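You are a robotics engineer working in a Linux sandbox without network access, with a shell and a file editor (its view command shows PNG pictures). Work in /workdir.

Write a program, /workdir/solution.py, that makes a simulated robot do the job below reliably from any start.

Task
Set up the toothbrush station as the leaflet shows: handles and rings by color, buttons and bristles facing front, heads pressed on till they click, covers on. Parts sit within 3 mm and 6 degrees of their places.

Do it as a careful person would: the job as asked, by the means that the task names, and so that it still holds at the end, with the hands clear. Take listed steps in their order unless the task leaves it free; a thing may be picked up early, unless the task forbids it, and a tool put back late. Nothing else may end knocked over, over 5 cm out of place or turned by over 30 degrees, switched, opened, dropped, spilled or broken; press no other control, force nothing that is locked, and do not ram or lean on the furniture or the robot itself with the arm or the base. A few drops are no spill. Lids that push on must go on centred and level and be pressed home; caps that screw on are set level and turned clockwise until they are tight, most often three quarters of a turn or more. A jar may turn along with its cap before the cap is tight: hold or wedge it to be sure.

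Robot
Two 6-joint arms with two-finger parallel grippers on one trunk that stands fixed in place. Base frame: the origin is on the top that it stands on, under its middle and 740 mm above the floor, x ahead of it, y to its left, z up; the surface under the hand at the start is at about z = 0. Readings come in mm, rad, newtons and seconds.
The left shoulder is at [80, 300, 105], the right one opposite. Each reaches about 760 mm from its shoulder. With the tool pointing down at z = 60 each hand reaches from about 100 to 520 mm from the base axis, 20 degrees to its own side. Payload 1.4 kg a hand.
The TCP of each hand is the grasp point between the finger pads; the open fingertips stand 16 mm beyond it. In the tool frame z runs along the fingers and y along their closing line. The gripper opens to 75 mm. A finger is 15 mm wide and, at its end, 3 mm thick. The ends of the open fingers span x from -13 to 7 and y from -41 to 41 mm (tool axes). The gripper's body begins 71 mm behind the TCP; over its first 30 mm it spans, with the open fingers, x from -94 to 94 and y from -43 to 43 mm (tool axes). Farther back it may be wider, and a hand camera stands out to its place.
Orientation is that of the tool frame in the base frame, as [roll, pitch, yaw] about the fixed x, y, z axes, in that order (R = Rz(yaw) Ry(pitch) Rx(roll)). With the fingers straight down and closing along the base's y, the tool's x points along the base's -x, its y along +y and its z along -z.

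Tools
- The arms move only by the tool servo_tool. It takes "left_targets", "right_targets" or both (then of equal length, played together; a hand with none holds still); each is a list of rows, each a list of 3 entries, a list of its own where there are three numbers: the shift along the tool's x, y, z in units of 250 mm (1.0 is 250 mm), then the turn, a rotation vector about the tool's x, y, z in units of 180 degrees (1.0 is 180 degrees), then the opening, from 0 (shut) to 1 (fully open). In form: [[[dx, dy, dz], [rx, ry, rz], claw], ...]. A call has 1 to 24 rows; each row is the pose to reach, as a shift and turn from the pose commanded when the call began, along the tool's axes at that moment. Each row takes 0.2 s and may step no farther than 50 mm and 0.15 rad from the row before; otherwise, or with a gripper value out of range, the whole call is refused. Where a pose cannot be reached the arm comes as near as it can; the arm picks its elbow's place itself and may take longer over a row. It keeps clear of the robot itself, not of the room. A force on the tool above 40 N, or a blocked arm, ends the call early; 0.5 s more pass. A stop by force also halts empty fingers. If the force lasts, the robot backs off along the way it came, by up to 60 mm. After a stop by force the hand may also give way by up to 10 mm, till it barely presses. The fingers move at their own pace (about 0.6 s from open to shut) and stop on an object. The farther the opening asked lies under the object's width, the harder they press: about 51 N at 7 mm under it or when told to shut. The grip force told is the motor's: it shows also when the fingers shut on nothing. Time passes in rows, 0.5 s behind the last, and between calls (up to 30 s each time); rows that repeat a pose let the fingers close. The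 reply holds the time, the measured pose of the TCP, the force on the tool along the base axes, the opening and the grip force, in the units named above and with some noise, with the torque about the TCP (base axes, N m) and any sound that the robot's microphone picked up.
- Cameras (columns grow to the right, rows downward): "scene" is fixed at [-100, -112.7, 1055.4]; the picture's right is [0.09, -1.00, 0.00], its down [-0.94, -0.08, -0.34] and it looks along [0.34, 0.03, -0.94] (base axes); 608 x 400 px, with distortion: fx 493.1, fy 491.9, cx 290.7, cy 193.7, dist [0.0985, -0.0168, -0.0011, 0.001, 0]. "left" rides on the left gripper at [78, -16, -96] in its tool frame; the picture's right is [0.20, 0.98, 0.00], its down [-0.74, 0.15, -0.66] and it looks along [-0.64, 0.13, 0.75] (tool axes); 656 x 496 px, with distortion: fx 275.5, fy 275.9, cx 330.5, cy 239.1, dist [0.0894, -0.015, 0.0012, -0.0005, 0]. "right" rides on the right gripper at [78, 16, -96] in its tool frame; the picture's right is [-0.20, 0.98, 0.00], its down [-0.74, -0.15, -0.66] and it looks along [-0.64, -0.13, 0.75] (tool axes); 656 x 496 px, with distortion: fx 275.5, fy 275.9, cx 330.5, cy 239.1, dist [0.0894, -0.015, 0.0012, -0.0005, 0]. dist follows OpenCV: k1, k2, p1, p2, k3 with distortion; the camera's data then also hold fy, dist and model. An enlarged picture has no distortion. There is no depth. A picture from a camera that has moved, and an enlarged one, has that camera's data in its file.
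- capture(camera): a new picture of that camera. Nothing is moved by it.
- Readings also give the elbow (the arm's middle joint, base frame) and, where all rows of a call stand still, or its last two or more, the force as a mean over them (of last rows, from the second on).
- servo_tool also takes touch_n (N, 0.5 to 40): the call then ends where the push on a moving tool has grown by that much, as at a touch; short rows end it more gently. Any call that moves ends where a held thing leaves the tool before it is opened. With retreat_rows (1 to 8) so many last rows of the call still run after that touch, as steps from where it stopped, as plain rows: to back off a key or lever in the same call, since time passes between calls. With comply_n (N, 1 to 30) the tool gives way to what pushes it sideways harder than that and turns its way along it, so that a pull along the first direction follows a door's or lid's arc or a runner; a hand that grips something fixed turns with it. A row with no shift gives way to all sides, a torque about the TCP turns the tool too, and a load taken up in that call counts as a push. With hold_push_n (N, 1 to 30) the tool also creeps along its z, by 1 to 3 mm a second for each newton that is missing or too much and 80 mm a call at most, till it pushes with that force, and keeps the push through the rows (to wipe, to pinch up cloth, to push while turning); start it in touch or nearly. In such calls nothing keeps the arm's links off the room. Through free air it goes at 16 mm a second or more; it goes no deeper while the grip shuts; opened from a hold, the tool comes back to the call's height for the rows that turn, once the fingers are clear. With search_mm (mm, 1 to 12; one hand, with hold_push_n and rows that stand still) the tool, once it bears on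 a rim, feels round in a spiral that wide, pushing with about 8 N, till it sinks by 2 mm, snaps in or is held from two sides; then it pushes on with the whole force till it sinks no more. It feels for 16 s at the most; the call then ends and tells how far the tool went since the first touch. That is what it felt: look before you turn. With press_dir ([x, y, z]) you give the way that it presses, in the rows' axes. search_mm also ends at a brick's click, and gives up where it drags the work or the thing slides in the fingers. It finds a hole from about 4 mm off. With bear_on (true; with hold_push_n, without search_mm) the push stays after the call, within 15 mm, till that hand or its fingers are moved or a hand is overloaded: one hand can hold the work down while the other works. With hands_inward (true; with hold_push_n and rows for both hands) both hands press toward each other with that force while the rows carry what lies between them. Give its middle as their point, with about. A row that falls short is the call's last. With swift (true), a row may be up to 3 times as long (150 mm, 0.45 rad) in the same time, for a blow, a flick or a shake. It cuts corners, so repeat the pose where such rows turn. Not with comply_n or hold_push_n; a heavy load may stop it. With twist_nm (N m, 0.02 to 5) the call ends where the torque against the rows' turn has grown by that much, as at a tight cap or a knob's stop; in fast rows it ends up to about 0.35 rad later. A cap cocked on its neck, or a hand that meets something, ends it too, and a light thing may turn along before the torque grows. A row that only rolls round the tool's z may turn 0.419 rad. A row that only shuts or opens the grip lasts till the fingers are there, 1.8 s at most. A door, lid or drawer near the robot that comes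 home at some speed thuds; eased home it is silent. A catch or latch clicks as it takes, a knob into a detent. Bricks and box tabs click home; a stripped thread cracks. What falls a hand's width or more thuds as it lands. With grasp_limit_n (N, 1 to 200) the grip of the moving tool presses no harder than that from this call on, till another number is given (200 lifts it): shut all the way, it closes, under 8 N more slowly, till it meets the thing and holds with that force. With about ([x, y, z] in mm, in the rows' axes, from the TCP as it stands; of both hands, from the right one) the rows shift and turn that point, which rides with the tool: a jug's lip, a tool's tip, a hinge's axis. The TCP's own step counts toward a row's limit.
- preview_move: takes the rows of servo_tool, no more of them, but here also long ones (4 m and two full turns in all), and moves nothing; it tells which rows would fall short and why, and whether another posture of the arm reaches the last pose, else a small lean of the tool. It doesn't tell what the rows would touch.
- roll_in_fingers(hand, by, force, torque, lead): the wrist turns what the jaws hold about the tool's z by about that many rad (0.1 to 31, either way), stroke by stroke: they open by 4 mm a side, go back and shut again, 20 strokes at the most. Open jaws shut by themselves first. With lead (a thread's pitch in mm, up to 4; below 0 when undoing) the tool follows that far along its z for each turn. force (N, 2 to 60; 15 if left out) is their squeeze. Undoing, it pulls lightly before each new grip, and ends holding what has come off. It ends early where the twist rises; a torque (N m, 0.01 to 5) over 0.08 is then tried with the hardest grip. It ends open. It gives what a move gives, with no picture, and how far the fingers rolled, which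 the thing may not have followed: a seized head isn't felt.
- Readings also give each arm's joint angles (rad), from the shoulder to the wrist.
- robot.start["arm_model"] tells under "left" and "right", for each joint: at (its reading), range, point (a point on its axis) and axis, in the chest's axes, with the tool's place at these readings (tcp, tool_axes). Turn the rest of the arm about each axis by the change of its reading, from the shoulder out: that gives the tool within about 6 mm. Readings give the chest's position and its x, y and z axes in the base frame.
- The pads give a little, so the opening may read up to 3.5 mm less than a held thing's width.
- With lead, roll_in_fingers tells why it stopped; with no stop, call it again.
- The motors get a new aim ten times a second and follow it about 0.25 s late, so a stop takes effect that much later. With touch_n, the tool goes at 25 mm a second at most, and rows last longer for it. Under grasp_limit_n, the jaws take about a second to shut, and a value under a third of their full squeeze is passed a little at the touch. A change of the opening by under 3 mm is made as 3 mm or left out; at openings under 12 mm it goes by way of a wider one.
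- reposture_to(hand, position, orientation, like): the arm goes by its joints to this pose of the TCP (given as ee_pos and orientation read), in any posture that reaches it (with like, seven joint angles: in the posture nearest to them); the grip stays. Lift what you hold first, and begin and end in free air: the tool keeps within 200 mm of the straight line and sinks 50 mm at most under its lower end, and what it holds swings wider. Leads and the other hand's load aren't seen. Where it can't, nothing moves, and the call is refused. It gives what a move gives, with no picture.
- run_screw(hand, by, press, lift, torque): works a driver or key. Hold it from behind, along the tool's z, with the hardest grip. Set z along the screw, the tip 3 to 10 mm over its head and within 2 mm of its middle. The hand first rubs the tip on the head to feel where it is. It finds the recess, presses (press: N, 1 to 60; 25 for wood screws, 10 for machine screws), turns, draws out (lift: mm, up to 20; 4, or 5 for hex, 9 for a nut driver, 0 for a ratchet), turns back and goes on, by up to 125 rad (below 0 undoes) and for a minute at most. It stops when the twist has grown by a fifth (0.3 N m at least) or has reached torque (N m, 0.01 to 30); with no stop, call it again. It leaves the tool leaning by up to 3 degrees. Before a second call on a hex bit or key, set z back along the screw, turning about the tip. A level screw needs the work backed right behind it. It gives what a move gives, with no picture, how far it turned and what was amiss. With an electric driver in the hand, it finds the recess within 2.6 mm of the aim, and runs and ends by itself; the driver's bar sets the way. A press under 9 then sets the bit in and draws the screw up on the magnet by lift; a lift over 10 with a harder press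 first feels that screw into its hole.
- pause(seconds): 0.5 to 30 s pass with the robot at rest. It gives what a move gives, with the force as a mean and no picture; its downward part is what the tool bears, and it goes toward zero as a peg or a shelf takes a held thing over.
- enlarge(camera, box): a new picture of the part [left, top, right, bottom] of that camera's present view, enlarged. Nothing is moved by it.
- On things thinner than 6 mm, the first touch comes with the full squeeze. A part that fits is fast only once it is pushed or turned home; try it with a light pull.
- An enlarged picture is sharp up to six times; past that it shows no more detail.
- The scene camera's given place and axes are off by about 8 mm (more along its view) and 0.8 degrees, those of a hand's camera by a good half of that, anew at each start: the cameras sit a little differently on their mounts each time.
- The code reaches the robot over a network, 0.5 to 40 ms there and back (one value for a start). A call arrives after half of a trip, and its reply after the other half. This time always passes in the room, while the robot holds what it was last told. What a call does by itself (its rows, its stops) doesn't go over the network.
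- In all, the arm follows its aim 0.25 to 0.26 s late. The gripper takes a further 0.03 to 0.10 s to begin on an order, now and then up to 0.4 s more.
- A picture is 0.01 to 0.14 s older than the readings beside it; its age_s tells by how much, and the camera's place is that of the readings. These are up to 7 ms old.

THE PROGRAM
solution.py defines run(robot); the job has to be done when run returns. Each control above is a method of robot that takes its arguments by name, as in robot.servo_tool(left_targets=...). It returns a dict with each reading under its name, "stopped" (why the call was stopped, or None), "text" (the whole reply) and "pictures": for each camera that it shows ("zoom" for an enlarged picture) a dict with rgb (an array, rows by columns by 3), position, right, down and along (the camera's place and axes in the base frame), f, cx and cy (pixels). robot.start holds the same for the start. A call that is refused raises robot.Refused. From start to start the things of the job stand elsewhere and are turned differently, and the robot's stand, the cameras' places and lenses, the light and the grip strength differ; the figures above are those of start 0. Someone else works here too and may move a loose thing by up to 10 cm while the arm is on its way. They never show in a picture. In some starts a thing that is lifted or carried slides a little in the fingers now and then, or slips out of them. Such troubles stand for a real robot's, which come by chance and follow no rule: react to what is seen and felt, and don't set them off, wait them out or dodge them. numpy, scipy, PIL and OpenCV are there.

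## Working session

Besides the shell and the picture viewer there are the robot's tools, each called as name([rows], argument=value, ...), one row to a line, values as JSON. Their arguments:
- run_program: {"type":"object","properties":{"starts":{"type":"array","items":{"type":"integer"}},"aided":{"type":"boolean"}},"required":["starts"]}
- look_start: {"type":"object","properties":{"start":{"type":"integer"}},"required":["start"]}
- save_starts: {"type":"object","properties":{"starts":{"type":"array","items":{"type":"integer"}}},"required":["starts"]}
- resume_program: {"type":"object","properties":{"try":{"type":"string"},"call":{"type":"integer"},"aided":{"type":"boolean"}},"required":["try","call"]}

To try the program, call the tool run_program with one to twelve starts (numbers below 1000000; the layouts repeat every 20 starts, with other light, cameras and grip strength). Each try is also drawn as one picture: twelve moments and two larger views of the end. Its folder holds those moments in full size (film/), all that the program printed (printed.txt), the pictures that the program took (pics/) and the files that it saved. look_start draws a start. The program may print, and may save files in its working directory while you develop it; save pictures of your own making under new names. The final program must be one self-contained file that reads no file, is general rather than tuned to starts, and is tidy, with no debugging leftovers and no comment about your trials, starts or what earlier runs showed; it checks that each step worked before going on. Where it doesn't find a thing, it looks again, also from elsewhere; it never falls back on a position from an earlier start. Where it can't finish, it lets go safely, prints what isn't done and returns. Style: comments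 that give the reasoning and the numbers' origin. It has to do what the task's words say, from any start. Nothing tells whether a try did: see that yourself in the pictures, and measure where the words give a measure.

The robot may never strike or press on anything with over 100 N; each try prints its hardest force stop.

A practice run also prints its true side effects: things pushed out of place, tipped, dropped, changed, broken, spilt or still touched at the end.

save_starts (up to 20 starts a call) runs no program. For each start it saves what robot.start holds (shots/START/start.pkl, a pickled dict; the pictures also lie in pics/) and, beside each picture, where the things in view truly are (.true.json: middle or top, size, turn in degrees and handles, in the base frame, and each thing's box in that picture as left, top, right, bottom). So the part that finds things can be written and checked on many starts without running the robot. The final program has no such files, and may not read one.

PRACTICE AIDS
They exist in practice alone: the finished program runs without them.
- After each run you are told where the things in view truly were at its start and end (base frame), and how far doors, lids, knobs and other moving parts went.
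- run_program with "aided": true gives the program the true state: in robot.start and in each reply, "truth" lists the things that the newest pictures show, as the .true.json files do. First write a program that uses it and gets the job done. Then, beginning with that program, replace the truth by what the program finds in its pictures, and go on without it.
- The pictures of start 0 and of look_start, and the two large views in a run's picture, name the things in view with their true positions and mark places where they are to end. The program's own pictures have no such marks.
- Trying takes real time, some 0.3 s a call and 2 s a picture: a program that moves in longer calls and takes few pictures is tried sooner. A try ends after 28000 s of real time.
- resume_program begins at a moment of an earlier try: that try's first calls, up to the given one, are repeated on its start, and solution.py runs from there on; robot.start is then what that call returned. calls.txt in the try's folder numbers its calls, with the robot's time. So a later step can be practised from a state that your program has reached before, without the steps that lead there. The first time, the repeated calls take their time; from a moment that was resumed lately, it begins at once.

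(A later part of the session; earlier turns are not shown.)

```bash
cd /workdir; cat src/c_tparts.py; cat src/c_shapes.py
```

```text
# ----------------------------------------------------------------------------------------------
# The parts: how each kind is recognised, gripped and fitted
# ----------------------------------------------------------------------------------------------
Grip = collections.namedtuple("Grip", "cost pose width")  # the hand's pose is given in the part's frame
Blob = collections.namedtuple("Blob", "diameter heights hole ahead capped", defaults=(0.0, 0.0, False))


def facing_front(corners):
    """Turns corners that were made along z so that they stand out of a part's front."""
    return corners[:, [0, 2, 1]] * [1, -1, 1]


class Part(Thing):
    period = 15  # the yaw after which it looks the same; round parts are tried in steps this wide
    blob = None  # the round patch of paint by which it is first picked out
    tips = None  # how far the fingertips stay short of its axis, and above its foot
    widths = None  # its width between the fingers, for each direction from which they may come
    tilt = 30  # the hand's tilt that suits it best
    squeeze = 200  # N: no limit
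    entries = None  # the heights over its seat at which it has to find its way onto or into something
    slack = 0.9  # mm that it may be off centre at the last entry
    pushes = (5,)  # N: the forces with which it is seated, one after the other
    snaps = False
    level = 4.5  # degrees that it may lean on its place
    spare = 8.0  # mm by which the fingers open to let it go
    mark = None  # the paint of the small pieces that tell its front

    def __init__(self, name, paint, pieces, carrier, seat):
        """seat is its place in the frame of the thing that is to carry it."""
        super().__init__(pieces, None)
        self.name, self.paint, self.carrier, self.seat = name, paint, carrier, seat
        self.seated, self.lost = False, True
        self.least_width = min(self.widths.values())

    @property
    def place(self):
        return self.carrier.pose @ self.seat

    @property
    def round(self):
        return self.period < 90

    def alike(self, where):
        """The poses that can't be told from this one."""
        return [where @ upright((0, 0, 0), yaw) for yaw in range(0, 360, self.period)]

    def grips(self):
        return self.grips_at((0, 0), self.widths)

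    def grips_at(self, centre, widths, cost=0.0, least_tilt=-26, higher=0.0):
        grips = []
        for (turn, width), tilt in itertools.product(widths.items(), range(least_tilt, 47, 4)):
            # Leaning back, as near the arm's own foot, the far corner of the 12 mm wide tips is the lowest.
            short, height = self.tips + max(-np.sin(np.radians(tilt)), 0) * np.array([10, 12])
            tips = hand_pose([*centre, height + higher] - short * heading(90 + turn), 90 + turn, tilt)
            grips.append(Grip(cost + abs(tilt - self.tilt) / 30 + abs(turn) / 90, tips @ pose(-FINGERTIP), width))
        return grips

    def view(self, height):
        """Points, in the frame of its place, round what has to be seen when its foot is so high."""
        return cube(height * UP, np.array([self.blob.diameter / 2 + 9] * 2 + [22]))

    def guesses(self, picture, around, reach):
        """For each patch of its paint in a picture, the poses that it may have there."""
        diameter, heights, hole, ahead, capped = self.blob
        turns = sorted(range(30 - self.period // 2, self.period // 2 + 1, 30), key=abs)[:7] if not self.round else [0]
        spots = picture.spots(self.paint, diameter, np.add(heights, TRAY_FLOOR), around, reach, hole, capped)
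        for _, place in spots[:12]:
            toward = np.degrees(np.arctan2(*(place - picture.eye)[1::-1])) - 90
            yield [upright(place + TRAY_FLOOR * UP, toward + turn) @ pose(-ahead * FRONT) for turn in turns]

    def lift(self, grip):
        """The rise that takes the fingertips 10 mm over its top, and a held part over the collars."""
        return max(45.0, self.height + 10 - carry(grip.pose, FINGERTIP)[2])


class Handle(Part):
    period, blob, tips, entries = 360, Blob(25.9, (20, 112)), (-2, 63), (24,)
    widths, mark = dict.fromkeys((0, -20, 20, -45, 45, -135, 135, 180), 25.9), "button"

    def __init__(self, colour, station):
        pieces = [Piece(lathe((0, 23), (1.7, 25.9), (103, 25.9), (112.7, 21.3)), colour),
                  Piece(facing_front(lathe((12.2, 10.4), (13.8, 10.4), at=(0, 83), count=24)), "button"),
                  Piece(lathe((112.7, 9.1), (121.8, 9.1), count=24), "white"),  # neck
                  Piece(lathe((121.8, 5.7), (138.3, 5.7), (140, 2), count=24), "white")]  # shaft
        super().__init__(colour + " handle", colour, pieces, station, pose(SOCKETS[colour] - 24 * UP))


class Ring(Part):
    """It passes the shaft's tip, then the neck, and rests on the handle's shoulder."""
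    blob, tips, widths = Blob(21.5, (0, 8.9), 10.4), (3, 1.2), {0: 21.5}
    entries, slack = (27.3, 9.1), 0.7

    def __init__(self, handle):
        pieces = [Piece(lathe((0, 19.5), (1, 21.5), (8.15, 21.5), (8.9, 20)), handle.paint),
                  Piece(circle(5.2, 8.9), handle.paint, UP, hole=True)]
        super().__init__(handle.paint + " ring", handle.paint, pieces, handle, pose(112.7 * UP))


class Head(Part):
    """The fingers take its flat plate, and their tips bear on its cone when it is pressed."""
    period, blob, tips, tilt, mark = 360, Blob(10, (46, 64), ahead=6), (0, 25), 34, "tuft"
    widths, entries, pushes, snaps = {0: 11.4, 180: 11.4}, (18.2,), (8, 14, 19, 24, 29, 34), True

    def __init__(self, handle):
        plate = np.vstack([slab((11.4, 4.4), (45.2, 64.9), 1.4, (0, 0.5)), slab((8.5, 1.5), (43.8, 66.3), 0.1, (0, 0.5))])
        pieces = [Piece(lathe((0, 14.1), (18.3, 14.1), (31.2, 7.2), count=24), "white"),
                  Piece(lathe((31.2, 7.2), (43.8, 6.2), count=24), "white"), Piece(plate, "white")]
        # 6 rows of 3 tufts, blue and white in turn.
        pieces += [Piece(facing_front(lathe((1.7, 2.95), (10.8, 2.95), at=(3.22 * column, 62.9 - 3.25 * row), count=12)),
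                         "tuft" if (row + column) % 2 else None)
                   for row in range(6) for column in (-1, 0, 1)]
        super().__init__("head of the %s brush" % handle.paint, "sky", pieces, handle, pose(121.8 * UP))


class Cover(Part):
    period, blob, tips, tilt = 180, Blob(24, (0, 30)), (2, 10), 34
    widths, entries, pushes = {0: 20, 90: 23}, (26.5,), (6,)

    def __init__(self, head):
        body = np.vstack([slab((20, 23), (0, 27.5), 4.6), slab((18.5, 21.5), (29.25,), 3.9), slab((15, 18), (30,), 2.6)])
        super().__init__(head.name.replace("head", "cover"), "sky", [Piece(body, "dull sky")], head, pose([0, -3.5, 39.8]))

    def grips(self):
        """Taken higher up, the fingers clear the tray's rim and the camera the table at a greater tilt."""
        return super().grips() + self.grips_at((0, 0), self.widths, 0.3, 30, higher=8)


class Insert(Part):
    """Its sides can't be gripped so near the brushes: the fingers go into two pockets and take the
    wall between them."""
    period, blob, tips, tilt = 360, Blob(58.7, (0, 16)), (2.7, 7), 34
    widths, entries, slack = {0: 21.6, 180: 21.6}, (5,), 0.7
    level = 1.3  # caught on the 5 mm high fence, it leans by 1.6 degrees or more
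    POCKETS = {"tumbler": (-56.0, 49.3), "toothpaste": (5.0, 29.6), "floss": (59.5, 39.7)}  # x, diameter

    def __init__(self, station):
        pieces = [Piece(slab((174.6, 58.7), (0, 16), 4.7), "teal")]
        pieces += [Piece(circle(diameter / 2, 16, (x, 0)), "teal", UP, hole=True) for x, diameter in self.POCKETS.values()]
        super().__init__("drip insert", "teal", pieces, station, pose([0, -29.6, 12]))

    def grips(self):
        """Either wall, at a tilt at which the wedge-shaped fingers fit the pockets; its sides will do to move it."""
        return (self.grips_at((-20.6, 0), self.widths, least_tilt=14)
                + self.grips_at((29.7, 0), dict.fromkeys(self.widths, 19.9), 0.6, least_tilt=14)
                + self.grips_at((0, 0), dict.fromkeys((90, -90), 58.7), 1.2))

    def view(self, height):
        return cube(np.array([0, 28, 16]), np.array([110, 60, 14]))

    def guesses(self, picture, around, reach):
        for place, axis, length, width in picture.patches(self.paint, TRAY_FLOOR + 12, around, reach + 90):
            if 150 < length < 210 and 45 < width < 90:
                yield [upright(place + TRAY_FLOOR * UP, axis + turn) for turn in (0, 180)]


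class Sundry(Part):
    """What stands in the insert. These are hollow or soft, and get a light grip."""
    entries, squeeze, tilt, spare = (11.5,), 14, 34, 6.0

    def __init__(self, name, paint, pieces, insert):
        super().__init__(name, paint, pieces, insert, pose([Insert.POCKETS[name][0], 0, 4.5]))


class Tumbler(Sundry):
    blob, tips, widths = Blob(47, (0, 72)), (0, 42), {0: 47.8}

    def __init__(self, insert):
        super().__init__("tumbler", "purple", [Piece(lathe((0, 43.5), (1.3, 46), (71.4, 48), (72.1, 46.6)), "purple"),
                                               Piece(circle(20.6, 72.1), "purple", UP, hole=True)], insert)


class Paste(Sundry):
    """It stands on its cap, and flattens from there to its crimp."""
    period, blob, tips, widths = 180, Blob(27.3, (0, 20.7), capped=True), (0, 58), {0: 38.5}

    def __init__(self, insert):
        def section(height):
            share = (height - 20.7) / 65.3
            return circle(0.5, height) * [26.9 + 12.1 * share, 26.9 - 21.2 * share, 1]

        pieces = [Piece(lathe((0, 25.3), (1, 27.3), (20.7, 27.3)), "red")]
        pieces += [Piece(np.vstack([section(low), section(high)]), paint)
                   for low, high, paint in ((20.7, 41.9, "white"), (41.9, 52.6, "red"), (52.6, 86, "white"))]
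        super().__init__("toothpaste", "red", pieces, insert)


class Floss(Sundry):
    blob, tips, widths, tilt = Blob(37.1, (0, 25.2), capped=True), (4, 24), {0: 38}, 38

    def __init__(self, insert):
        lid = lathe((25.2, 37), (25.7, 38), (31.7, 38), (33.3, 36.6), (34, 33.3))
        super().__init__("floss", "yellow", [Piece(lathe((0, 35.6), (0.8, 37.1), (25.2, 37.1)), "yellow"),
                                             Piece(lid, "white")], insert)


# ----------------------------------------------------------------------------------------------
# The things, as measured in enlarged pictures. Each has its origin under its middle, z up, and
# its front toward -y.
# ----------------------------------------------------------------------------------------------
COLOURS = ["blue", "pink", "green", "orange"]  # the leaflet's order, left to right from the front
BAR_TOP = 36.0
SOCKETS = {colour: np.array([(i - 1.5) * 64, 38.0, BAR_TOP]) for i, colour in enumerate(COLOURS)}
FRONT = np.array([0.0, -1.0, 0.0])
STATION = [Piece(circle(radius, BAR_TOP, SOCKETS[colour]), colour + " print", UP, hole)
           for colour in COLOURS for radius, hole in ((19.9, False), (14.5, True))]
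STATION += [Piece(slab((260, 56), (0, BAR_TOP - 0.5), at=(0, 38))), Piece(slab((270, 140), (0, 12)))]
STATION += [Piece(slab(size, (12, 17), at=at)) for size, at in  # the fence round the insert's place
            (((184, 3.5), (0, 2.7)), ((184, 3.5), (0, -61.9)), ((3.5, 68), (-90.3, -29.6)), ((3.5, 68), (90.3, -29.6)))]


def finger_section(z, far, thick, side):
    return [[x, side * y, z] for x in (far, 7.0) for y in (0.0, thick)]


# A finger in the tool's frame, shut: a slim tip whose outline is traced, and the wedge behind it.
FINGERS = {side: [Piece(finger_section(16, -5, 2.6, side) + finger_section(-10, -24, 7.0, side), "black"),
                  Piece(finger_section(-10, -24, 7.0, side) + finger_section(-66, -88, 28, side))]
           for side in (-1, 1)}


def fingers_at(tool, opening):
    return [Thing(FINGERS[side], tool @ pose([0, side * opening / 2, 0])) for side in (-1, 1)]


# The rest of the hand: the fingers' rail, the motor, and the camera on its stalk.
PALM = [Piece(slab((112, 104), (-112, -68), at=(-44, 0))), Piece(lathe((-200, 76), (-112, 76), at=(-44, 0), count=12)),
        Piece(slab((70, 50), (-135, -105), at=(40, 0)))]
CAMERAS = {side: Piece(slab((36, 36), (-18, 18)) @ rot([0, 0.7, 0]) + [94, y, -106])
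           for side, y in (("left", -19), ("right", 19))}
FINGERTIP = np.array([7.0, 0.0, 16.0])  # the corner that is lowest when the hand leans forward
ROW_MIDDLE = np.array([0.0, 38.0, BAR_TOP])

# The brush tray, with its origin in the middle of the row of handles.
TRAY_FLOOR = 4.0
COLLARS = [np.array([x, 0.0, TRAY_FLOOR]) for x in (-90, -30, 30, 90)]
TRAY = [Piece(lathe((0, 35), (24, 35), at=collar, count=12)) for collar in COLLARS]
TRAY += [Piece(lathe((0, 6), (17, 6), at=(collar[0], -64), count=6)) for collar in COLLARS]  # the heads' pegs
TRAY += [Piece(slab(size, (0, 16), at=at)) for size, at in (((250, 5), (0, 35)), ((250, 5), (0, -211)),
                                                            ((5, 250), (-123, -88)), ((5, 250), (123, -88)))]


def zone(xs, ys, height, lean=0.0):
    """A block to keep out of, whose near face may lean away by lean mm for each mm of height."""
    return Thing([Piece([[x + lean * z, y, z] for x in xs for y in ys for z in (0, height)])], np.eye(4))
```

```bash
cd /workdir; cat dev/thr2.py; python3 dev/thr2.py 30,32 | tail -70; ls; ls runs 2>/dev/null | tail -5
```

```text
import sys,glob,re,numpy as np,collections
R=collections.defaultdict(list)
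for run in sys.argv[1].split(','):
  for f in glob.glob(f'/workdir/runs/{int(run):03d}_*/log.txt'):
    L=open(f).read().splitlines(); part=None; last=None; fresh=False
    for i,l in enumerate(L):
        if l.startswith('PART'): part=l.split()[-1] if 'of the' not in l else l.split()[1]
        v=lambda l:np.array(re.search(r'\[([^\]]*)\]',l)[1].split(),float)
        if l.startswith('  measure'):
            k=i
            while L[k-1].startswith('  measure') and L[k-1].split()[-1]==l.split()[-1]: k-=1
            last=v(l); fresh=not L[k-1].startswith('  thread') or v(L[k-1])[1]<float(L[k-1].split()[1])-3
        if l.startswith('  thread') and fresh:
            e=float(l.split()[1]); ok=v(l)[1]<e-3; j=i+1; land=None
            if not ok:
                while j<len(L) and L[j].startswith('  measure') and L[j].split()[-1]==L[i+1].split()[-1]: land=v(L[j]); j+=1
            second=None
            if not ok and j<len(L) and L[j].startswith('  thread'): second=v(L[j])[1]<e-3
            R[part,e].append((last,ok,land,second,f.split('/')[-2][-7:],v(l))); fresh=False
np.set_printoptions(precision=1,suppress=True,linewidth=250)
for k,r in sorted(R.items()):
    ok=np.array([x[1] for x in r]); P=np.array([x[0][:2] for x in r]); d=np.linalg.norm(P,axis=1)
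    print(k,len(r),'ok',ok.sum(),'second',sum(x[3] is True for x in r),'/',sum(x[3] is not None for x in r),'| by dist',[(a,f'{ok[(d>=a)&(d<b)].sum()}/{((d>=a)&(d<b)).sum()}') for a,b in ((0,.35),(.35,.65),(.65,1),(1,1.5),(1.5,9))])
    D=np.array([x[2][:2]-x[0][:2] for x in r if x[2] is not None])
    if len(D)>2: print('    drift mean',D.mean(0),'sd',D.std(0),' ok mean',P[ok].mean(0),'caught at',np.median([x[2][2] for x in r if x[2] is not None]))
    if len(sys.argv)>2 and sys.argv[2] in k[0] and k[1]<20:
        print('  OK  ',' '.join('%.1f,%.1f'%tuple(x[0][:2]) for x in r if x[1]))
        print('  MISS',' '.join('%.1f,%.1f>%.1f,%.1f'%(*x[0][:2],*x[2][:2]) for x in r if not x[1] and x[2] is not None and np.linalg.norm(x[0][:2])<1.1))
('cover', 26.5) 65 ok 45 second 0 / 20 | by dist [(0, '11/11'), (0.35, '11/15'), (0.65, '16/18'), (1, '6/16'), (1.5, '1/5')]
    drift mean [ 0.5 -0.5] sd [0.7 0.6]  ok mean [ 0.1 -0.5] caught at 26.37
('floss', 11.5) 33 ok 13 second 0 / 11 | by dist [(0, '1/1'), (0.35, '4/4'), (0.65, '4/9'), (1, '1/9'), (1.5, '3/10')]
    drift mean [-0.1  2.3] sd [0.9 2.7]  ok mean [ 0. -1.] caught at 12.595
('handle', 24.0) 54 ok 50 second 0 / 4 | by dist [(0, '15/16'), (0.35, '9/11'), (0.65, '19/20'), (1, '7/7'), (1.5, '0/0')]
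    drift mean [-0.5  0.3] sd [0.4 1. ]  ok mean [ 0.1 -0.5] caught at 22.009999999999998
('head', 18.2) 54 ok 41 second 0 / 11 | by dist [(0, '10/12'), (0.35, '15/18'), (0.65, '11/15'), (1, '5/8'), (1.5, '0/1')]
    drift mean [ 0.8 -0.4] sd [0.6 0.9]  ok mean [ 0.  -0.5] caught at 17.825000000000003
('insert', 5.0) 34 ok 12 second 0 / 14 | by dist [(0, '3/8'), (0.35, '0/3'), (0.65, '3/7'), (1, '4/8'), (1.5, '2/8')]
    drift mean [-0.6  1.3] sd [1.5 1.4]  ok mean [ 0.5 -0.3] caught at 4.539999999999999
('ring', 9.1) 89 ok 42 second 0 / 47 | by dist [(0, '14/15'), (0.35, '13/20'), (0.65, '10/22'), (1, '4/18'), (1.5, '1/14')]
    drift mean [ 0.2 -0.2] sd [0.4 0.5]  ok mean [ 0.2 -0.3] caught at 8.98
('ring', 27.3) 56 ok 54 second 0 / 2 | by dist [(0, '6/6'), (0.35, '14/14'), (0.65, '18/19'), (1, '13/13'), (1.5, '3/4')]
('toothpaste', 11.5) 26 ok 21 second 0 / 1 | by dist [(0, '2/3'), (0.35, '9/9'), (0.65, '5/7'), (1, '3/4'), (1.5, '2/3')]
    drift mean [-1.7  2.8] sd [0.4 0.5]  ok mean [ 0.2 -0.5] caught at 11.91
('tumbler', 11.5) 27 ok 21 second 0 / 2 | by dist [(0, '6/7'), (0.35, '2/3'), (0.65, '5/6'), (1, '5/7'), (1.5, '3/4')]
    drift mean [-1.6  2.2] sd [0.8 1. ]  ok mean [ 0.4 -0.6] caught at 11.515
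bak
dev
log.txt
pics
runs
shots
solution.py
src
start0
v
032_start2
032_start5
032_start6
032_start9
nopost_2.ckpt
```

```bash
cd /workdir; cat dev/harness.py dev/job.py dev/env.py dev/hist.py
```

```text
# dev wrapper: counts calls, logs, checkpoints
import traceback
class Spy:
    def __init__(s,robot,n=0): s._r=robot; s.n=n; s.start=robot.start; s.Refused=robot.Refused; s.truth={}; s.cost={}; s.last=robot.start; s.note(robot.start)
    def note(s,r):
        s.last=r
        if 'truth' in r: s.seen=r['truth']
    def __getattr__(s,k):
        if k.startswith('_'): raise AttributeError(k)
        f=getattr(s._r,k)
        def g(**a):
            s.n+=1; t=time.time(); r=f(**a); s.note(r)
            if k=='servo_tool' and 'out of reach' in r['text']: log('   TEXT',s.n,r['text'][:260].replace('\n',' '),np.round(r['left_joint angles' if 'left_targets' in a else 'right_joint angles'],2).tolist())
            c=s.cost.setdefault(k,[0,0]); c[0]+=1; c[1]+=time.time()-t; return r
        return g
def checkpoint(bench,name):
    spy=bench.left.robot
    for a in bench.arms: a.robot=None
    import pickle as P
    class Pk(P.Pickler):
        def persistent_id(s,o): return ('cls',o.__name__) if isinstance(o,type) and globals().get(o.__name__) is o else None
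    with open(f'{name}.ckpt','wb') as f: Pk(f).dump((spy.n,bench))
    for a in bench.arms: a.robot=spy
    log('CHECKPOINT',name,'call',spy.n,'clock',spy.last.get('clock'),{k:(v[0],round(v[1])) for k,v in spy.cost.items()},'cpu',round(time.process_time()))
def restore(robot,path):
    import pickle as P
    class Up(P.Unpickler):
        def persistent_load(s,p): return globals()[p[1]]
    n,bench=Up(open(path,'rb')).load(); spy=Spy(robot,n)
    for a in bench.arms: a.robot=spy
    return bench
def guarded(f):
    def run(robot):
        try: f(robot)
        except Exception: log(traceback.format_exc()); print(traceback.format_exc()[-300:])
    return run
_look=Arm.look
def _saving_look(self,*a,**k):
    p=_look(self,*a,**k); spy=self.robot
    if isinstance(spy,Spy):
        os.makedirs('looks',exist_ok=True); shot=next(iter(spy.last['pictures'].values())); p.n=spy.n
        d={k:v for k,v in shot.items() if k!='rgb'}; d['png']=cv2.imencode('.png',np.asarray(shot['rgb']))[1]
        pickle.dump((d,p.pose,self.tool,self.opening,self.white,self.side,spy.last.get('truth')),open(f'looks/{spy.n:04d}.pkl','wb'))
    return p
Arm.look=_saving_look
_send=Arm.send
def _logging_send(self,*a,**k):
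    r=_send(self,*a,**k)
    if r and isinstance(self.robot,Spy): log('   STOP call',self.robot.n,self.side,r,self.tool[:3,3],self.force)
    return r
Arm.send=_logging_send
def rundir(run,start=''): return sorted(glob.glob(f'/workdir/runs/{int(run):03d}_start{start}' + ('*' if start=='' else '')))[-1]
def load(run,start,n):
    d,T,tool,opening,white,side,tr=pickle.load(open(f'{rundir(run,start)}/looks/{n:04d}.pkl','rb')); d['rgb']=cv2.imdecode(d['png'],1)
    p=Picture(d,T,fingers_at(tool,opening),white); p.tool=tool; p.white=white; p.side=side; p.truth=tr; p.n=n; return p
def looks(run,start): return [int(f[-8:-4]) for f in sorted(glob.glob(f'{rundir(run,start)}/looks/*.pkl'))]

def report(bench,part):
    """truth of a part against its carrier (aided runs)"""
    seen=getattr(bench.left.robot,'seen',None)
    if seen:
        near=[t for t in seen if np.linalg.norm(np.array(t['centre'][:2])-part.pose[:2,3])<30 or 'station' in t['name']]
        log('  TRUTH',[(t['name'].split()[-1],*[round(v) for v in t['centre']],round(t['yaw']),t['tilt']) for t in near])
_rt=Arm.run_through
def _logging_rt(self,way,*a,**k):
    r=_rt(self,way,*a,**k)
    if r:
        for w in way: log('   WAY',np.round(w,2).tolist(),self.links(w)[0][:3,3])
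        log('   AT',np.round(self.q,2).tolist())
    return r
Arm.run_through=_logging_rt
def report(bench,part):
    """truth of a part against its carrier (aided runs)"""
    seen=getattr(bench.left.robot,'seen',None)
    if seen:
        near=[t for t in seen if np.linalg.norm(np.array(t['centre'][:2])-part.pose[:2,3])<30 or 'station' in t['name']]
        log('  TRUTH',[(t['name'].split()[-1],*[round(v) for v in t['centre']],round(t['yaw']),t['tilt']) for t in near])
_fit_part,_set_up,_run,_inspect=fit_part,set_up,run,inspect
def fit_part(bench,part):
    log('PART',part.name); why=_fit_part(bench,part); log('DONE' if why is None else 'FAILED',part.name,why)
    if part.pose is not None: report(bench,part)
    checkpoint(bench,'p%d'%bench.parts.index(part)+('' if why is None else 'f'))
    return why
def set_up(bench):
    if bench.station.pose is None: _set_up(bench); checkpoint(bench,'setup')
def inspect(bench):
    log('PART inspect'); _inspect(bench); checkpoint(bench,'inspect')
def full(robot,path=None):
    """the real run(), from the start or from a checkpoint"""
    global Bench
    if path:
        bench=restore(robot,path); refresh(bench); spy=bench.left.robot; cls=Bench
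        def again(robot):
            global Bench
            Bench=cls; return bench
        Bench=again
    else: spy=Spy(robot)
    _run(spy); log('END',spy.n,spy.last.get('clock'))
def refresh(bench):
    """take over the present class constants and shapes"""
    fresh=[Handle(c,bench.station) for c in COLOURS]; ins=Insert(bench.station)
    fresh=fresh+[Ring(h) for h in fresh]+[Head(h) for h in fresh]+[Cover(Head(h)) for h in fresh]+[ins,Tumbler(ins),Paste(ins),Floss(ins)]
    for old,new in zip(bench.parts,fresh):
        if not hasattr(old,'lost'): old.lost=old.pose is None
        for k,v in vars(new).items():
            if k not in ('pose','carrier','seat','seated','lost'): setattr(old,k,v)
    bench.tray.pieces=TRAY; bench.station.pieces=STATION
    for t in (bench.tray,bench.station): t.height=36
    for a in bench.arms:
        if not hasattr(a,'shunned'): a.shunned=[]; a.correction=np.eye(4)
    bench.steps=[bench.handles,bench.rings,bench.heads,bench.covers]+[[p] for p in bench.sundries]
# loads the sources into the caller's globals:  exec(open('/workdir/dev/env.py').read())
import sys,time,pickle,glob,os
sys.path.insert(0,'/workdir/dev')
for _f in sorted(glob.glob('/workdir/src/*.py')): exec(compile(open(_f).read(),_f,'exec'))
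np.set_printoptions(precision=2,suppress=True,linewidth=200)
def log(*a):
    with open('log.txt','a') as f: print(*a,file=f)
def truth(reply,name):
    return [t for t in reply['truth'] if name in t['name']]
def draw(pic,things,scale=1.0,color=(0,255,255),im=None):
    if im is None: im=(np.clip(pic.levels[0][...,::-1],0,1)*255).astype(np.uint8).copy()
    for t in things:
        for p in t.pieces:
            X,_=pic.outline(t,p,things)
            if len(X):
                for u in pic.project(X): cv2.circle(im,(int(u[0]*8),int(u[1]*8)),8,color,-1,16,3)
    return im if scale==1 else cv2.resize(im,None,fx=scale,fy=scale,interpolation=cv2.INTER_AREA)
exec(open('/workdir/dev/harness.py').read())
def overlay(pic,things,others=(),reach=1.0):
    im=(np.clip(pic.levels[0][...,::-1],0,1)**0.7*255).astype(np.uint8).copy()
    for t in things:
        for p in t.pieces:
            if not p.paint: continue
            X,N=pic.outline(t,p,list(things)+list(others))
            if len(X):
                f,w=pic.edges(X,N,p.paint,reach,t.on_top(X))
                for u,v,k in zip(pic.project(X),f,w):
                    good=k>0.5 and np.linalg.norm(u-v)<1+0.3*pic.focal[0]/np.linalg.norm(X[0]-pic.eye)
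                    cv2.circle(im,(int(u[0]*8),int(u[1]*8)),10,(0,255,0) if good else (0,255,255) if k>0.5 else (0,0,255),-1,16,3)
    return im
def profile(pic,T,hs,r0,span=4,px=12):
    """rectified picture of the plane through the axis facing the camera (x right, h up)"""
    away=unit((T[:3,3]-pic.eye)-T[:3,2]*((T[:3,3]-pic.eye)@T[:3,2])); side=np.cross(away,T[:3,2])
    xs=np.arange(-r0-span,r0+span,1/px); H=np.arange(hs[1],hs[0],-1/px)
    P=T[:3,3]+xs[None,:,None]*side+H[:,None,None]*T[:3,2]
    im=(np.clip(pic.sample(pic.project(P))[...,::-1],0,1)**0.7*255).astype(np.uint8).copy()
    for h in range(int(np.ceil(hs[0])),int(hs[1])+1):
        y=int((hs[1]-h)*px); cv2.line(im,(0,y),(10 if h%5 else 22,y),(0,255,255),1)
        if h%5==0: cv2.putText(im,str(h),(24,y+4),0,.4,(0,255,255))
    for x in range(-int(r0+span),int(r0+span)+1):
        u=int((x+r0+span)*px); cv2.line(im,(u,0),(u,8 if x%5 else 18),(0,255,255),1)
    return im
exec(open('/workdir/dev/shape.py').read())
exec(open('/workdir/dev/job.py').read())
# hist.py RUN START name x y [from]: truth history of the thing nearest (x,y)
import sys,glob,pickle,numpy as np
run,start,name,x,y=sys.argv[1:6]; last=None
for f in sorted(glob.glob(f'/workdir/runs/{int(run):03d}_start{start}/looks/*.pkl')):
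    n=int(f[-8:-4])
    if len(sys.argv)>6 and n<int(sys.argv[6]): continue
    d=pickle.load(open(f,'rb')); tr=d[-1] or []
    for t in tr:
        if name in t['name'] and np.hypot(t['centre'][0]-float(x),t['centre'][1]-float(y))<25:
            k=(tuple(t['centre']),t['yaw'],t['tilt'])
            if k!=last: print(prev if last else '',n,d[-2],k); last=k
            prev=n
```

```bash
cd /workdir; cat dev/part.py; for s in 0 14 19; do echo == $s; python3 dev/part.py 32 $s "drip insert" 0 200 'measure|thread|press|TRUTH|TROUBLE|askew|plan' | cut -c1-170 | tail -42; done
```

```text
#!/usr/bin/env python3
# part.py RUN START "part name" [first] [count] [regex]
import sys,re
L=open(f'/workdir/runs/{int(sys.argv[1]):03d}_start{sys.argv[2]}/log.txt').read().splitlines()
i=0 if sys.argv[3]=='setup' else next(k for k,l in enumerate(L) if l.startswith('PART') and sys.argv[3] in l)
j=next((k for k in range(i+1,len(L)) if L[k].startswith('PART')),len(L))
a=int(sys.argv[4]) if len(sys.argv)>4 else 0; n=int(sys.argv[5]) if len(sys.argv)>5 else 40
L=[l for l in L[i:j] if len(sys.argv)<7 or re.search(sys.argv[6],l)]
for l in L[a:][:n]:
    l=re.sub(r'\s+',' ',l).replace('[ ','[').replace(' ]',']').replace('np.float64','').replace('array','')
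    l=re.sub(r'-?\d+\.\d{3,}',lambda m:'%.1f'%float(m[0]),l)
    l=re.sub(r'\[(-?\d+\.\d*(?:e\S+)?) (-?\d+\.\d*) (-?\d+\.\d*)\]',lambda m:'[%.1f %.1f %.1f]'%tuple(map(float,m.groups())),l)
    print(l.replace('-0.0','0').replace('.0 ',' ').replace('.0]',']').replace(', ',',')[:170])
== 0
 plan 3.78 ((90.0),(34.0)) ((-89.0),(34.0))
 measure [-0.5 -3.9 19.7] [-1.4 -0.2 0.9] moved [-0.1 0.1 0.1] [1.3 -0.5 -0.2] [0 -0.2 -1] [[0.98,0.69],[0.6,0.93]] 839
 measure [0 -1 7.2] [0.1 0.2 -0.8] moved [0.2 0.1 -0.2] [0.2 0.6 -0.8] [-0.2 -0.2 -0.5] [[0.97,0.87],[0.95,0.92]] 844
 measure [0.3 -0.7 8.3] [0.3 0.1 -0.6] moved [0 0 0] [0 0 -0.1] [-0.1 -0.1 -0.2] [[0.96,0.91],[0.99,0.91]] 847
 measure [0.2 -0.6 8.3] [0.4 0.1 -0.6] moved [0 0 0] [0 0 0] [0 -0.1 -0.1] [[0.96,0.92],[0.97,0.93]] 849
 measure [0.2 -0.6 8.2] [0.5 0.1 -0.7] moved [0 0 0] [0 0 0] [0 0 0] [[0.96,0.9],[0.97,0.9]] 851
 thread 5 0.5 0 [0.4 4.8] [-1.3 0.5 0.4]
 measure [-0.1 -0.6 4.7] [-0.1 -0.2 -0.7] moved [0.4 0.1 -0.4] [-0.1 -0.4 -0.1] [0 0 -0.1] [[0.98,0.92],[0.95,0.93]] 854
 thread 5 0.5 0 [0.8 1.6] [-0.6 0.4 1]
 press 5 [0 -0.6 0.2] [1.8 -2.1 2.3] 20.3 False
 measure [-0.2 -0.1 0.8] [-0.3 0.2 0.5] moved [-0.2 -0.2 0.1] [0.4 0.2 0.1] [0.1 -0.1 -0.4] [[0.98,0.92],[0.93,0.94]] 860
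 askew 0.5
 measure [-0.4 -0.2 -0.7] [0.3 0 0.1] moved [0.3 0.2 -1.7] [-0.3 0.2 0] [0.1 0 -0.3] [[0.93,0.93],[0.97,0.94]] 865
 TRUTH [('station',204,-15,18,-179,0),('insert',204,15,20,-179,0)]
== 14
 plan 3.35 ((90.0),(34.0)) ((-89.6),(34.0))
 measure [-1.1 -4.4 18] [-1.1 -0.7 0.3] moved [0 0 0] [0.7 0 0.3] [-0.1 0 -0.6] [[0.93,0.82],[0.93,0.99]] 824
 measure [0.2 -0.3 6.4] [-0.1 0.1 -0.9] moved [0 0 0] [-0.2 0 -1] [-0.1 -0.1 -0.2] [[0.94,0.93],[0.99,0.97]] 828
 measure [-0.7 -0.2 8.4] [0.1 0.2 -0.3] moved [0 0 0] [0.5 0 0] [-0.1 -0.1 -0.2] [[0.9,0.97],[0.99,0.98]] 832
 measure [-0.1 -0.1 7.4] [-0.1 -0.3 0.2] moved [0 0.1 0] [-0.2 -0.1 0] [0 0 -0.2] [[0.94,0.91],[0.97,0.98]] 836
 measure [-0.1 0 7.4] [-0.1 -0.2 0.2] moved [0 0 0] [0 -0.1 0] [0 0 0] [[0.94,0.91],[0.97,0.99]] 838
 thread 5 0.5 0 [0.5 0.8] [-0.3 1 -1.7]
 press 5 [0.6 -0.6 0.8] [0.9 -0.7 1.4] 20.5 False
 measure [0.6 -0.3 1.5] [-0.1 -0.1 0.2] moved [0 -0.1 0] [-0.2 0 0] [-0.1 -0.1 -0.3] [[0.95,0.97],[0.98,0.98]] 844
 askew 0.2
 measure [0.7 -0.1 -0.8] [0.7 0.1 0.1] moved [-0.2 0 -2.6] [-0.5 -0.7 0.3] [0 -0.1 -0.2] [[0.94,0.96],[0.97,0.99]] 849
 TRUTH [('station',226,-24,18,-178,0),('insert',224,5,20,-178,0)]
== 19
 plan 3.49 ((90.0),(34.0)) ((-90.8),(34.0))
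 measure [-0.7 -2.4 19.5] [-0.5 -0.4 0.1] moved [0 0 -0.1] [-0.4 0.3 -0.8] [-0.3 -0.2 -0.8] [[0.96,0.86],[0.92,0.96]] 922
 measure [0.5 -0.8 7.4] [0.1 -0.3 -0.4] moved [-0.1 0 0.1] [0.1 0.2 -0.3] [-0.3 -0.2 -0.6] [[0.97,0.93],[1.0,0.96]] 928
 measure [0.6 -0.6 7.4] [0.1 -0.3 -0.4] moved [0 0 0.1] [0 0 0] [-0.1 -0.1 -0.1] [[0.97,0.92],[1.0,0.96]] 930
 measure [0.7 -0.5 7.5] [0.1 -0.3 -0.4] moved [0 0 0] [0 -0.1 0.1] [-0.1 0 0] [[0.97,0.92],[1.0,0.96]] 932
 measure [0.7 -0.5 7.5] [0 -0.4 -0.4] moved [0 0 0] [0 -0.1 0] [0 0 0] [[0.97,0.92],[1.0,0.96]] 934
 thread 5 0.5 0 [1.1 0.5] [0.1 0.3 -1.4]
 press 5 [-1.3 -0.9 1.9] [0.7 -0.9 1.4] 20.4 False
 measure [-0.3 -0.2 2.7] [0 0.3 -0.1] moved [0.2 0 -0.3] [-0.8 -0.2 0.1] [-0.1 0 -0.4] [[0.97,0.97],[0.99,0.95]] 940
 measure [0 -0.2 8.3] [0.4 0.6 -0.1] moved [-0.1 0 0.1] [0.2 -0.2 0.1] [-0.2 -0.1 -0.2] [[0.95,0.92],[1.0,0.96]] 944
 thread 5 0.5 0 [0.5 -0.1] [-0.4 0.2 -1]
 press 5 [-0.1 0 1.8] [0.5 -1.7 1.6] 20.4 False
 measure [-0.7 0.1 2.2] [0.4 0.1 0] moved [0.1 0 -0.1] [0.3 0.2 -0.2] [-0.1 -0.1 -0.3] [[0.98,0.92],[1.0,0.96]] 950
 measure [-0.3 0 7.8] [0.9 0.3 0.2] moved [-0.1 0 0.1] [0.3 -0.1 0] [-0.1 -0.1 -0.2] [[0.97,0.89],[1.0,0.95]] 955
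 measure [0.5 -0.9 7.5] [0.7 0.2 0.2] moved [0 0 0.1] [-0.1 0.1 0.1] [0 0 -0.1] [[0.98,0.92],[1.0,0.97]] 958
 measure [0.5 -0.8 7.6] [0.7 0.2 0.2] moved [0 0 0] [0 0 0] [0 0 0] [[0.98,0.9],[1.0,0.95]] 960
 measure [0.5 -0.7 7.6] [0.6 0.2 0.2] moved [0 0 0] [0 0 0] [0 0 0] [[0.98,0.91],[1.0,0.95]] 962
 thread 5 0.5 0 [0.2 4.6] [-0.8 1.6 0.7]
 measure [0 -0.1 4.7] [0.3 0.1 0.3] moved [0.2 0 -0.2] [-0.2 0 0.1] [0 0 -0.1] [[0.95,0.93],[1.0,0.95]] 965
 thread 5 0.5 0 [0.1 4.8] [-1.6 1.4 1.1]
 measure [-0.1 0 4.8] [0.2 0.1 0.4] moved [0 0 0] [0 -0.1 0] [0 0 -0.1] [[0.95,0.94],[1.0,0.94]] 968
 measure [0.6 -1.5 7.2] [0.2 0.2 0.1] moved [-0.1 0 0.1] [0.1 0.1 -0.3] [0 0 -0.1] [[0.97,0.92],[1.0,0.97]] 972
 thread 5 1.3 0 [1.4 4.2] [-0.4 1.3 -0.8]
 measure [0.5 -1.3 4.6] [0 0.1 0.1] moved [0.1 0 0] [0 0 0.4] [0 0 -0.1] [[0.98,0.92],[0.99,0.96]] 975
 thread 5 1.3 0 [1.2 4.6] [-0.7 1.5 1]
 measure [0.4 -1.1 4.6] [0 0.1 0.1] moved [0 0 0] [0 0 0] [0 0 -0.1] [[0.98,0.91],[0.99,0.96]] 978
 measure [1 0.2 7.8] [0.6 0.1 -0.1] moved [-0.1 0 0.1] [0.1 -0.1 0.1] [0 0 -0.1] [[0.96,0.88],[1.0,0.96]] 982
 thread 5 0.5 1.2 [1.9 0.8] [0.1 0.5 -0.4]
 press 5 [-0.7 -0.3 0.6] [-1.6 0.4 2.2] 20.4 False
 measure [-0.6 0 0.9] [0.1 0.2 0.1] moved [0.1 0 -0.1] [-0.3 0.1 -0.2] [0.1 0 -0.1] [[0.98,0.97],[0.99,0.96]] 988
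 askew 0.1
 measure [-0.6 -0.1 0.8] [0.5 0.2 0.1] moved [0 0.2 -0.2] [0.4 -0.7 0.2] [0 0 -0.1] [[0.93,0.99],[0.99,0.97]] 993
 TRUTH [('station',223,-25,18,-179,0),('insert',223,5,21,-179,0)]
```

```bash
cd /workdir; cat > dev/ins.py <<'E'
import sys,glob,re,numpy as np
np.set_printoptions(precision=1,suppress=True,linewidth=250)
name=sys.argv[2]; lo,hi=float(sys.argv[3]),float(sys.argv[4])
out=[]
for run in sys.argv[1].split(','):
  for f in sorted(glob.glob(f'/workdir/runs/{int(run):03d}_*/log.txt')):
    part=None
    for l in open(f):
        if l.startswith('PART'): part=l
        if part and name in part and l.startswith('  measure'):
            v=[np.array(x.split(),float) for x in re.findall(r'\[([^\[\],]*)\]',l)[:2]]
            if lo<v[0][2]<hi and l.count(', ')>=3: out.append(np.r_[v[0],v[1]])
o=np.array(out); print(len(o)); print(o[np.argsort(o[:,1])][:: max(1,len(o)//45)])
E
python3 dev/ins.py 28,30,32 "drip insert" -3 3.3;  python3 dev/ins.py 28,30,32 "drip insert" 3.3 5.5
```

```text
37
[[-0.7 -1.4 -0.2 -0.2 -0.1  0.1]
 [-0.1 -1.2 -0.3 -0.2 -0.4  0.2]
 [-0.9 -0.8 -1.   0.4  0.1 -0.1]
 [ 0.5 -0.8  0.1 -0.2  0.1  0.1]
 [-0.9 -0.8  1.1  0.1  0.2  0.1]
 [ 0.3 -0.8 -1.1  0.7 -0.1  0.1]
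 [-0.5 -0.8 -0.8  0.4  0.  -0. ]
 [ 1.  -0.5  1.2 -0.1  0.4  0.3]
 [-0.1 -0.5  0.9 -0.2  0.   0.1]
 [-0.3 -0.5 -0.4 -0.3  0.1  0.1]
 [ 0.6 -0.5 -1.1  0.5  0.1  0.1]
 [-0.2 -0.4 -0.8  0.2 -0.1  0. ]
 [ 0.6 -0.3  1.5 -0.1 -0.1  0.2]
 [ 1.  -0.3 -0.6  0.8  0.   0.3]
 [ 0.1 -0.2 -0.5  0.2 -0.  -0.1]
 [-0.4 -0.2 -0.7  0.3 -0.   0.1]
 [-0.  -0.2 -0.6  0.1 -0.1 -0.3]
 [-0.3 -0.2  2.7  0.   0.3 -0.1]
 [ 0.8 -0.2 -0.8  0.2  0.1  0.1]
 [-0.6 -0.1  0.8  0.5  0.2  0.1]
 [ 0.7 -0.1 -0.8  0.7  0.1  0.1]
 [-0.2 -0.1  0.8 -0.3  0.2  0.5]
 [ 0.9 -0.1  0.9 -0.1 -0.2  0.2]
 [-0.6 -0.   0.9  0.1  0.2  0.1]
 [ 0.2 -0.   0.9  0.2  0.1  0.1]
 [-0.7  0.1  2.2  0.4  0.1 -0. ]
 [ 0.3  0.1  0.   0.3 -0.1  0. ]
 [ 0.3  0.2  0.2 -0.1 -0.1  0.2]
 [ 0.2  0.3 -0.4  0.2  0.1 -0.1]
 [ 0.8  0.3 -0.7  0.2  0.1 -0.1]
 [ 0.2  0.4  0.5  0.4  0.1 -0. ]
 [ 0.5  0.5 -0.9  0.6  0.1 -0.3]
 [ 0.6  0.6  0.2  0.1  0.1 -0.2]
 [ 1.   0.7 -0.4 -0.1  0.1  0.1]
 [ 2.1  0.9  3.1  0.3 -0.5 -0.1]
 [ 2.1  0.9  3.1  0.3 -0.5 -0.1]
 [ 0.1  1.   1.8 -0.8 -0.5 -0.5]]
36
[[ 1.2 -1.6  4.3  0.4  0.   0. ]
 [ 0.5 -1.3  4.6 -0.   0.1  0.1]
 [ 0.9 -1.3  4.3  0.4  0.  -0.1]
 [ 0.4 -1.1  4.6 -0.   0.1  0.1]
 [ 0.7 -1.1  5.   0.3  0.1 -0.1]
 [ 0.8 -1.   5.   0.3  0.1 -0.1]
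 [-0.1 -0.6  4.7 -0.1 -0.2 -0.7]
 [-0.5 -0.3  5.2  0.6  0.   0.3]
 [ 0.9 -0.3  4.  -0.4 -0.1  0.9]
 [-0.  -0.1  4.7  0.3  0.1  0.3]
 [ 0.3 -0.1  3.8 -0.6 -0.  -0.7]
 [-1.4 -0.1  5.1  0.5  0.1  0.6]
 [-0.1 -0.1  4.3 -0.8 -0.  -0.5]
 [-0.1 -0.   4.3 -0.8 -0.1 -0.5]
 [-0.1  0.   4.8  0.2  0.1  0.4]
 [-1.2  0.   5.2  0.5  0.2  0.4]
 [-0.5  0.   3.9 -0.5  0.  -0.1]
 [ 0.1  0.1  3.8 -1.  -0.1 -0.5]
 [ 0.3  0.1  3.8 -0.6 -0.1 -0.7]
 [-0.5  0.1  3.9 -0.5  0.  -0.1]
 [ 0.3  0.4  3.4 -0.9 -0.3 -0.5]
 [-0.8  0.4  5.4  0.1 -0.5  0.2]
 [ 0.9  0.4  4.  -0.4 -0.1  0.5]
 [ 0.7  0.5  4.9  0.8 -0.2 -0.3]
 [ 0.7  0.6  5.   0.8 -0.2 -0.3]
 [ 2.4  0.8  4.  -0.3 -0.3 -0.3]
 [ 0.1  1.   3.6 -0.7 -0.3 -0.5]
 [ 3.   1.2  3.6 -0.4 -0.6 -0.2]
 [-1.5  1.4  4.2 -0.1  0.5  0.7]
 [-3.7  1.4  3.8  0.1  0.4 -0. ]
 [ 3.   1.5  3.6 -0.4 -0.6 -0.1]
 [-1.8  2.3  4.5  0.   0.1  0.2]
 [-2.   3.1  4.1  0.2  0.4 -0.3]
 [-4.9  4.   4.3  0.2 -0.   0.1]
 [-3.6  4.3  4.8  1.6  0.6 -0.5]
 [ 0.1  4.5  4.   1.1  0.1 -0.4]]
```

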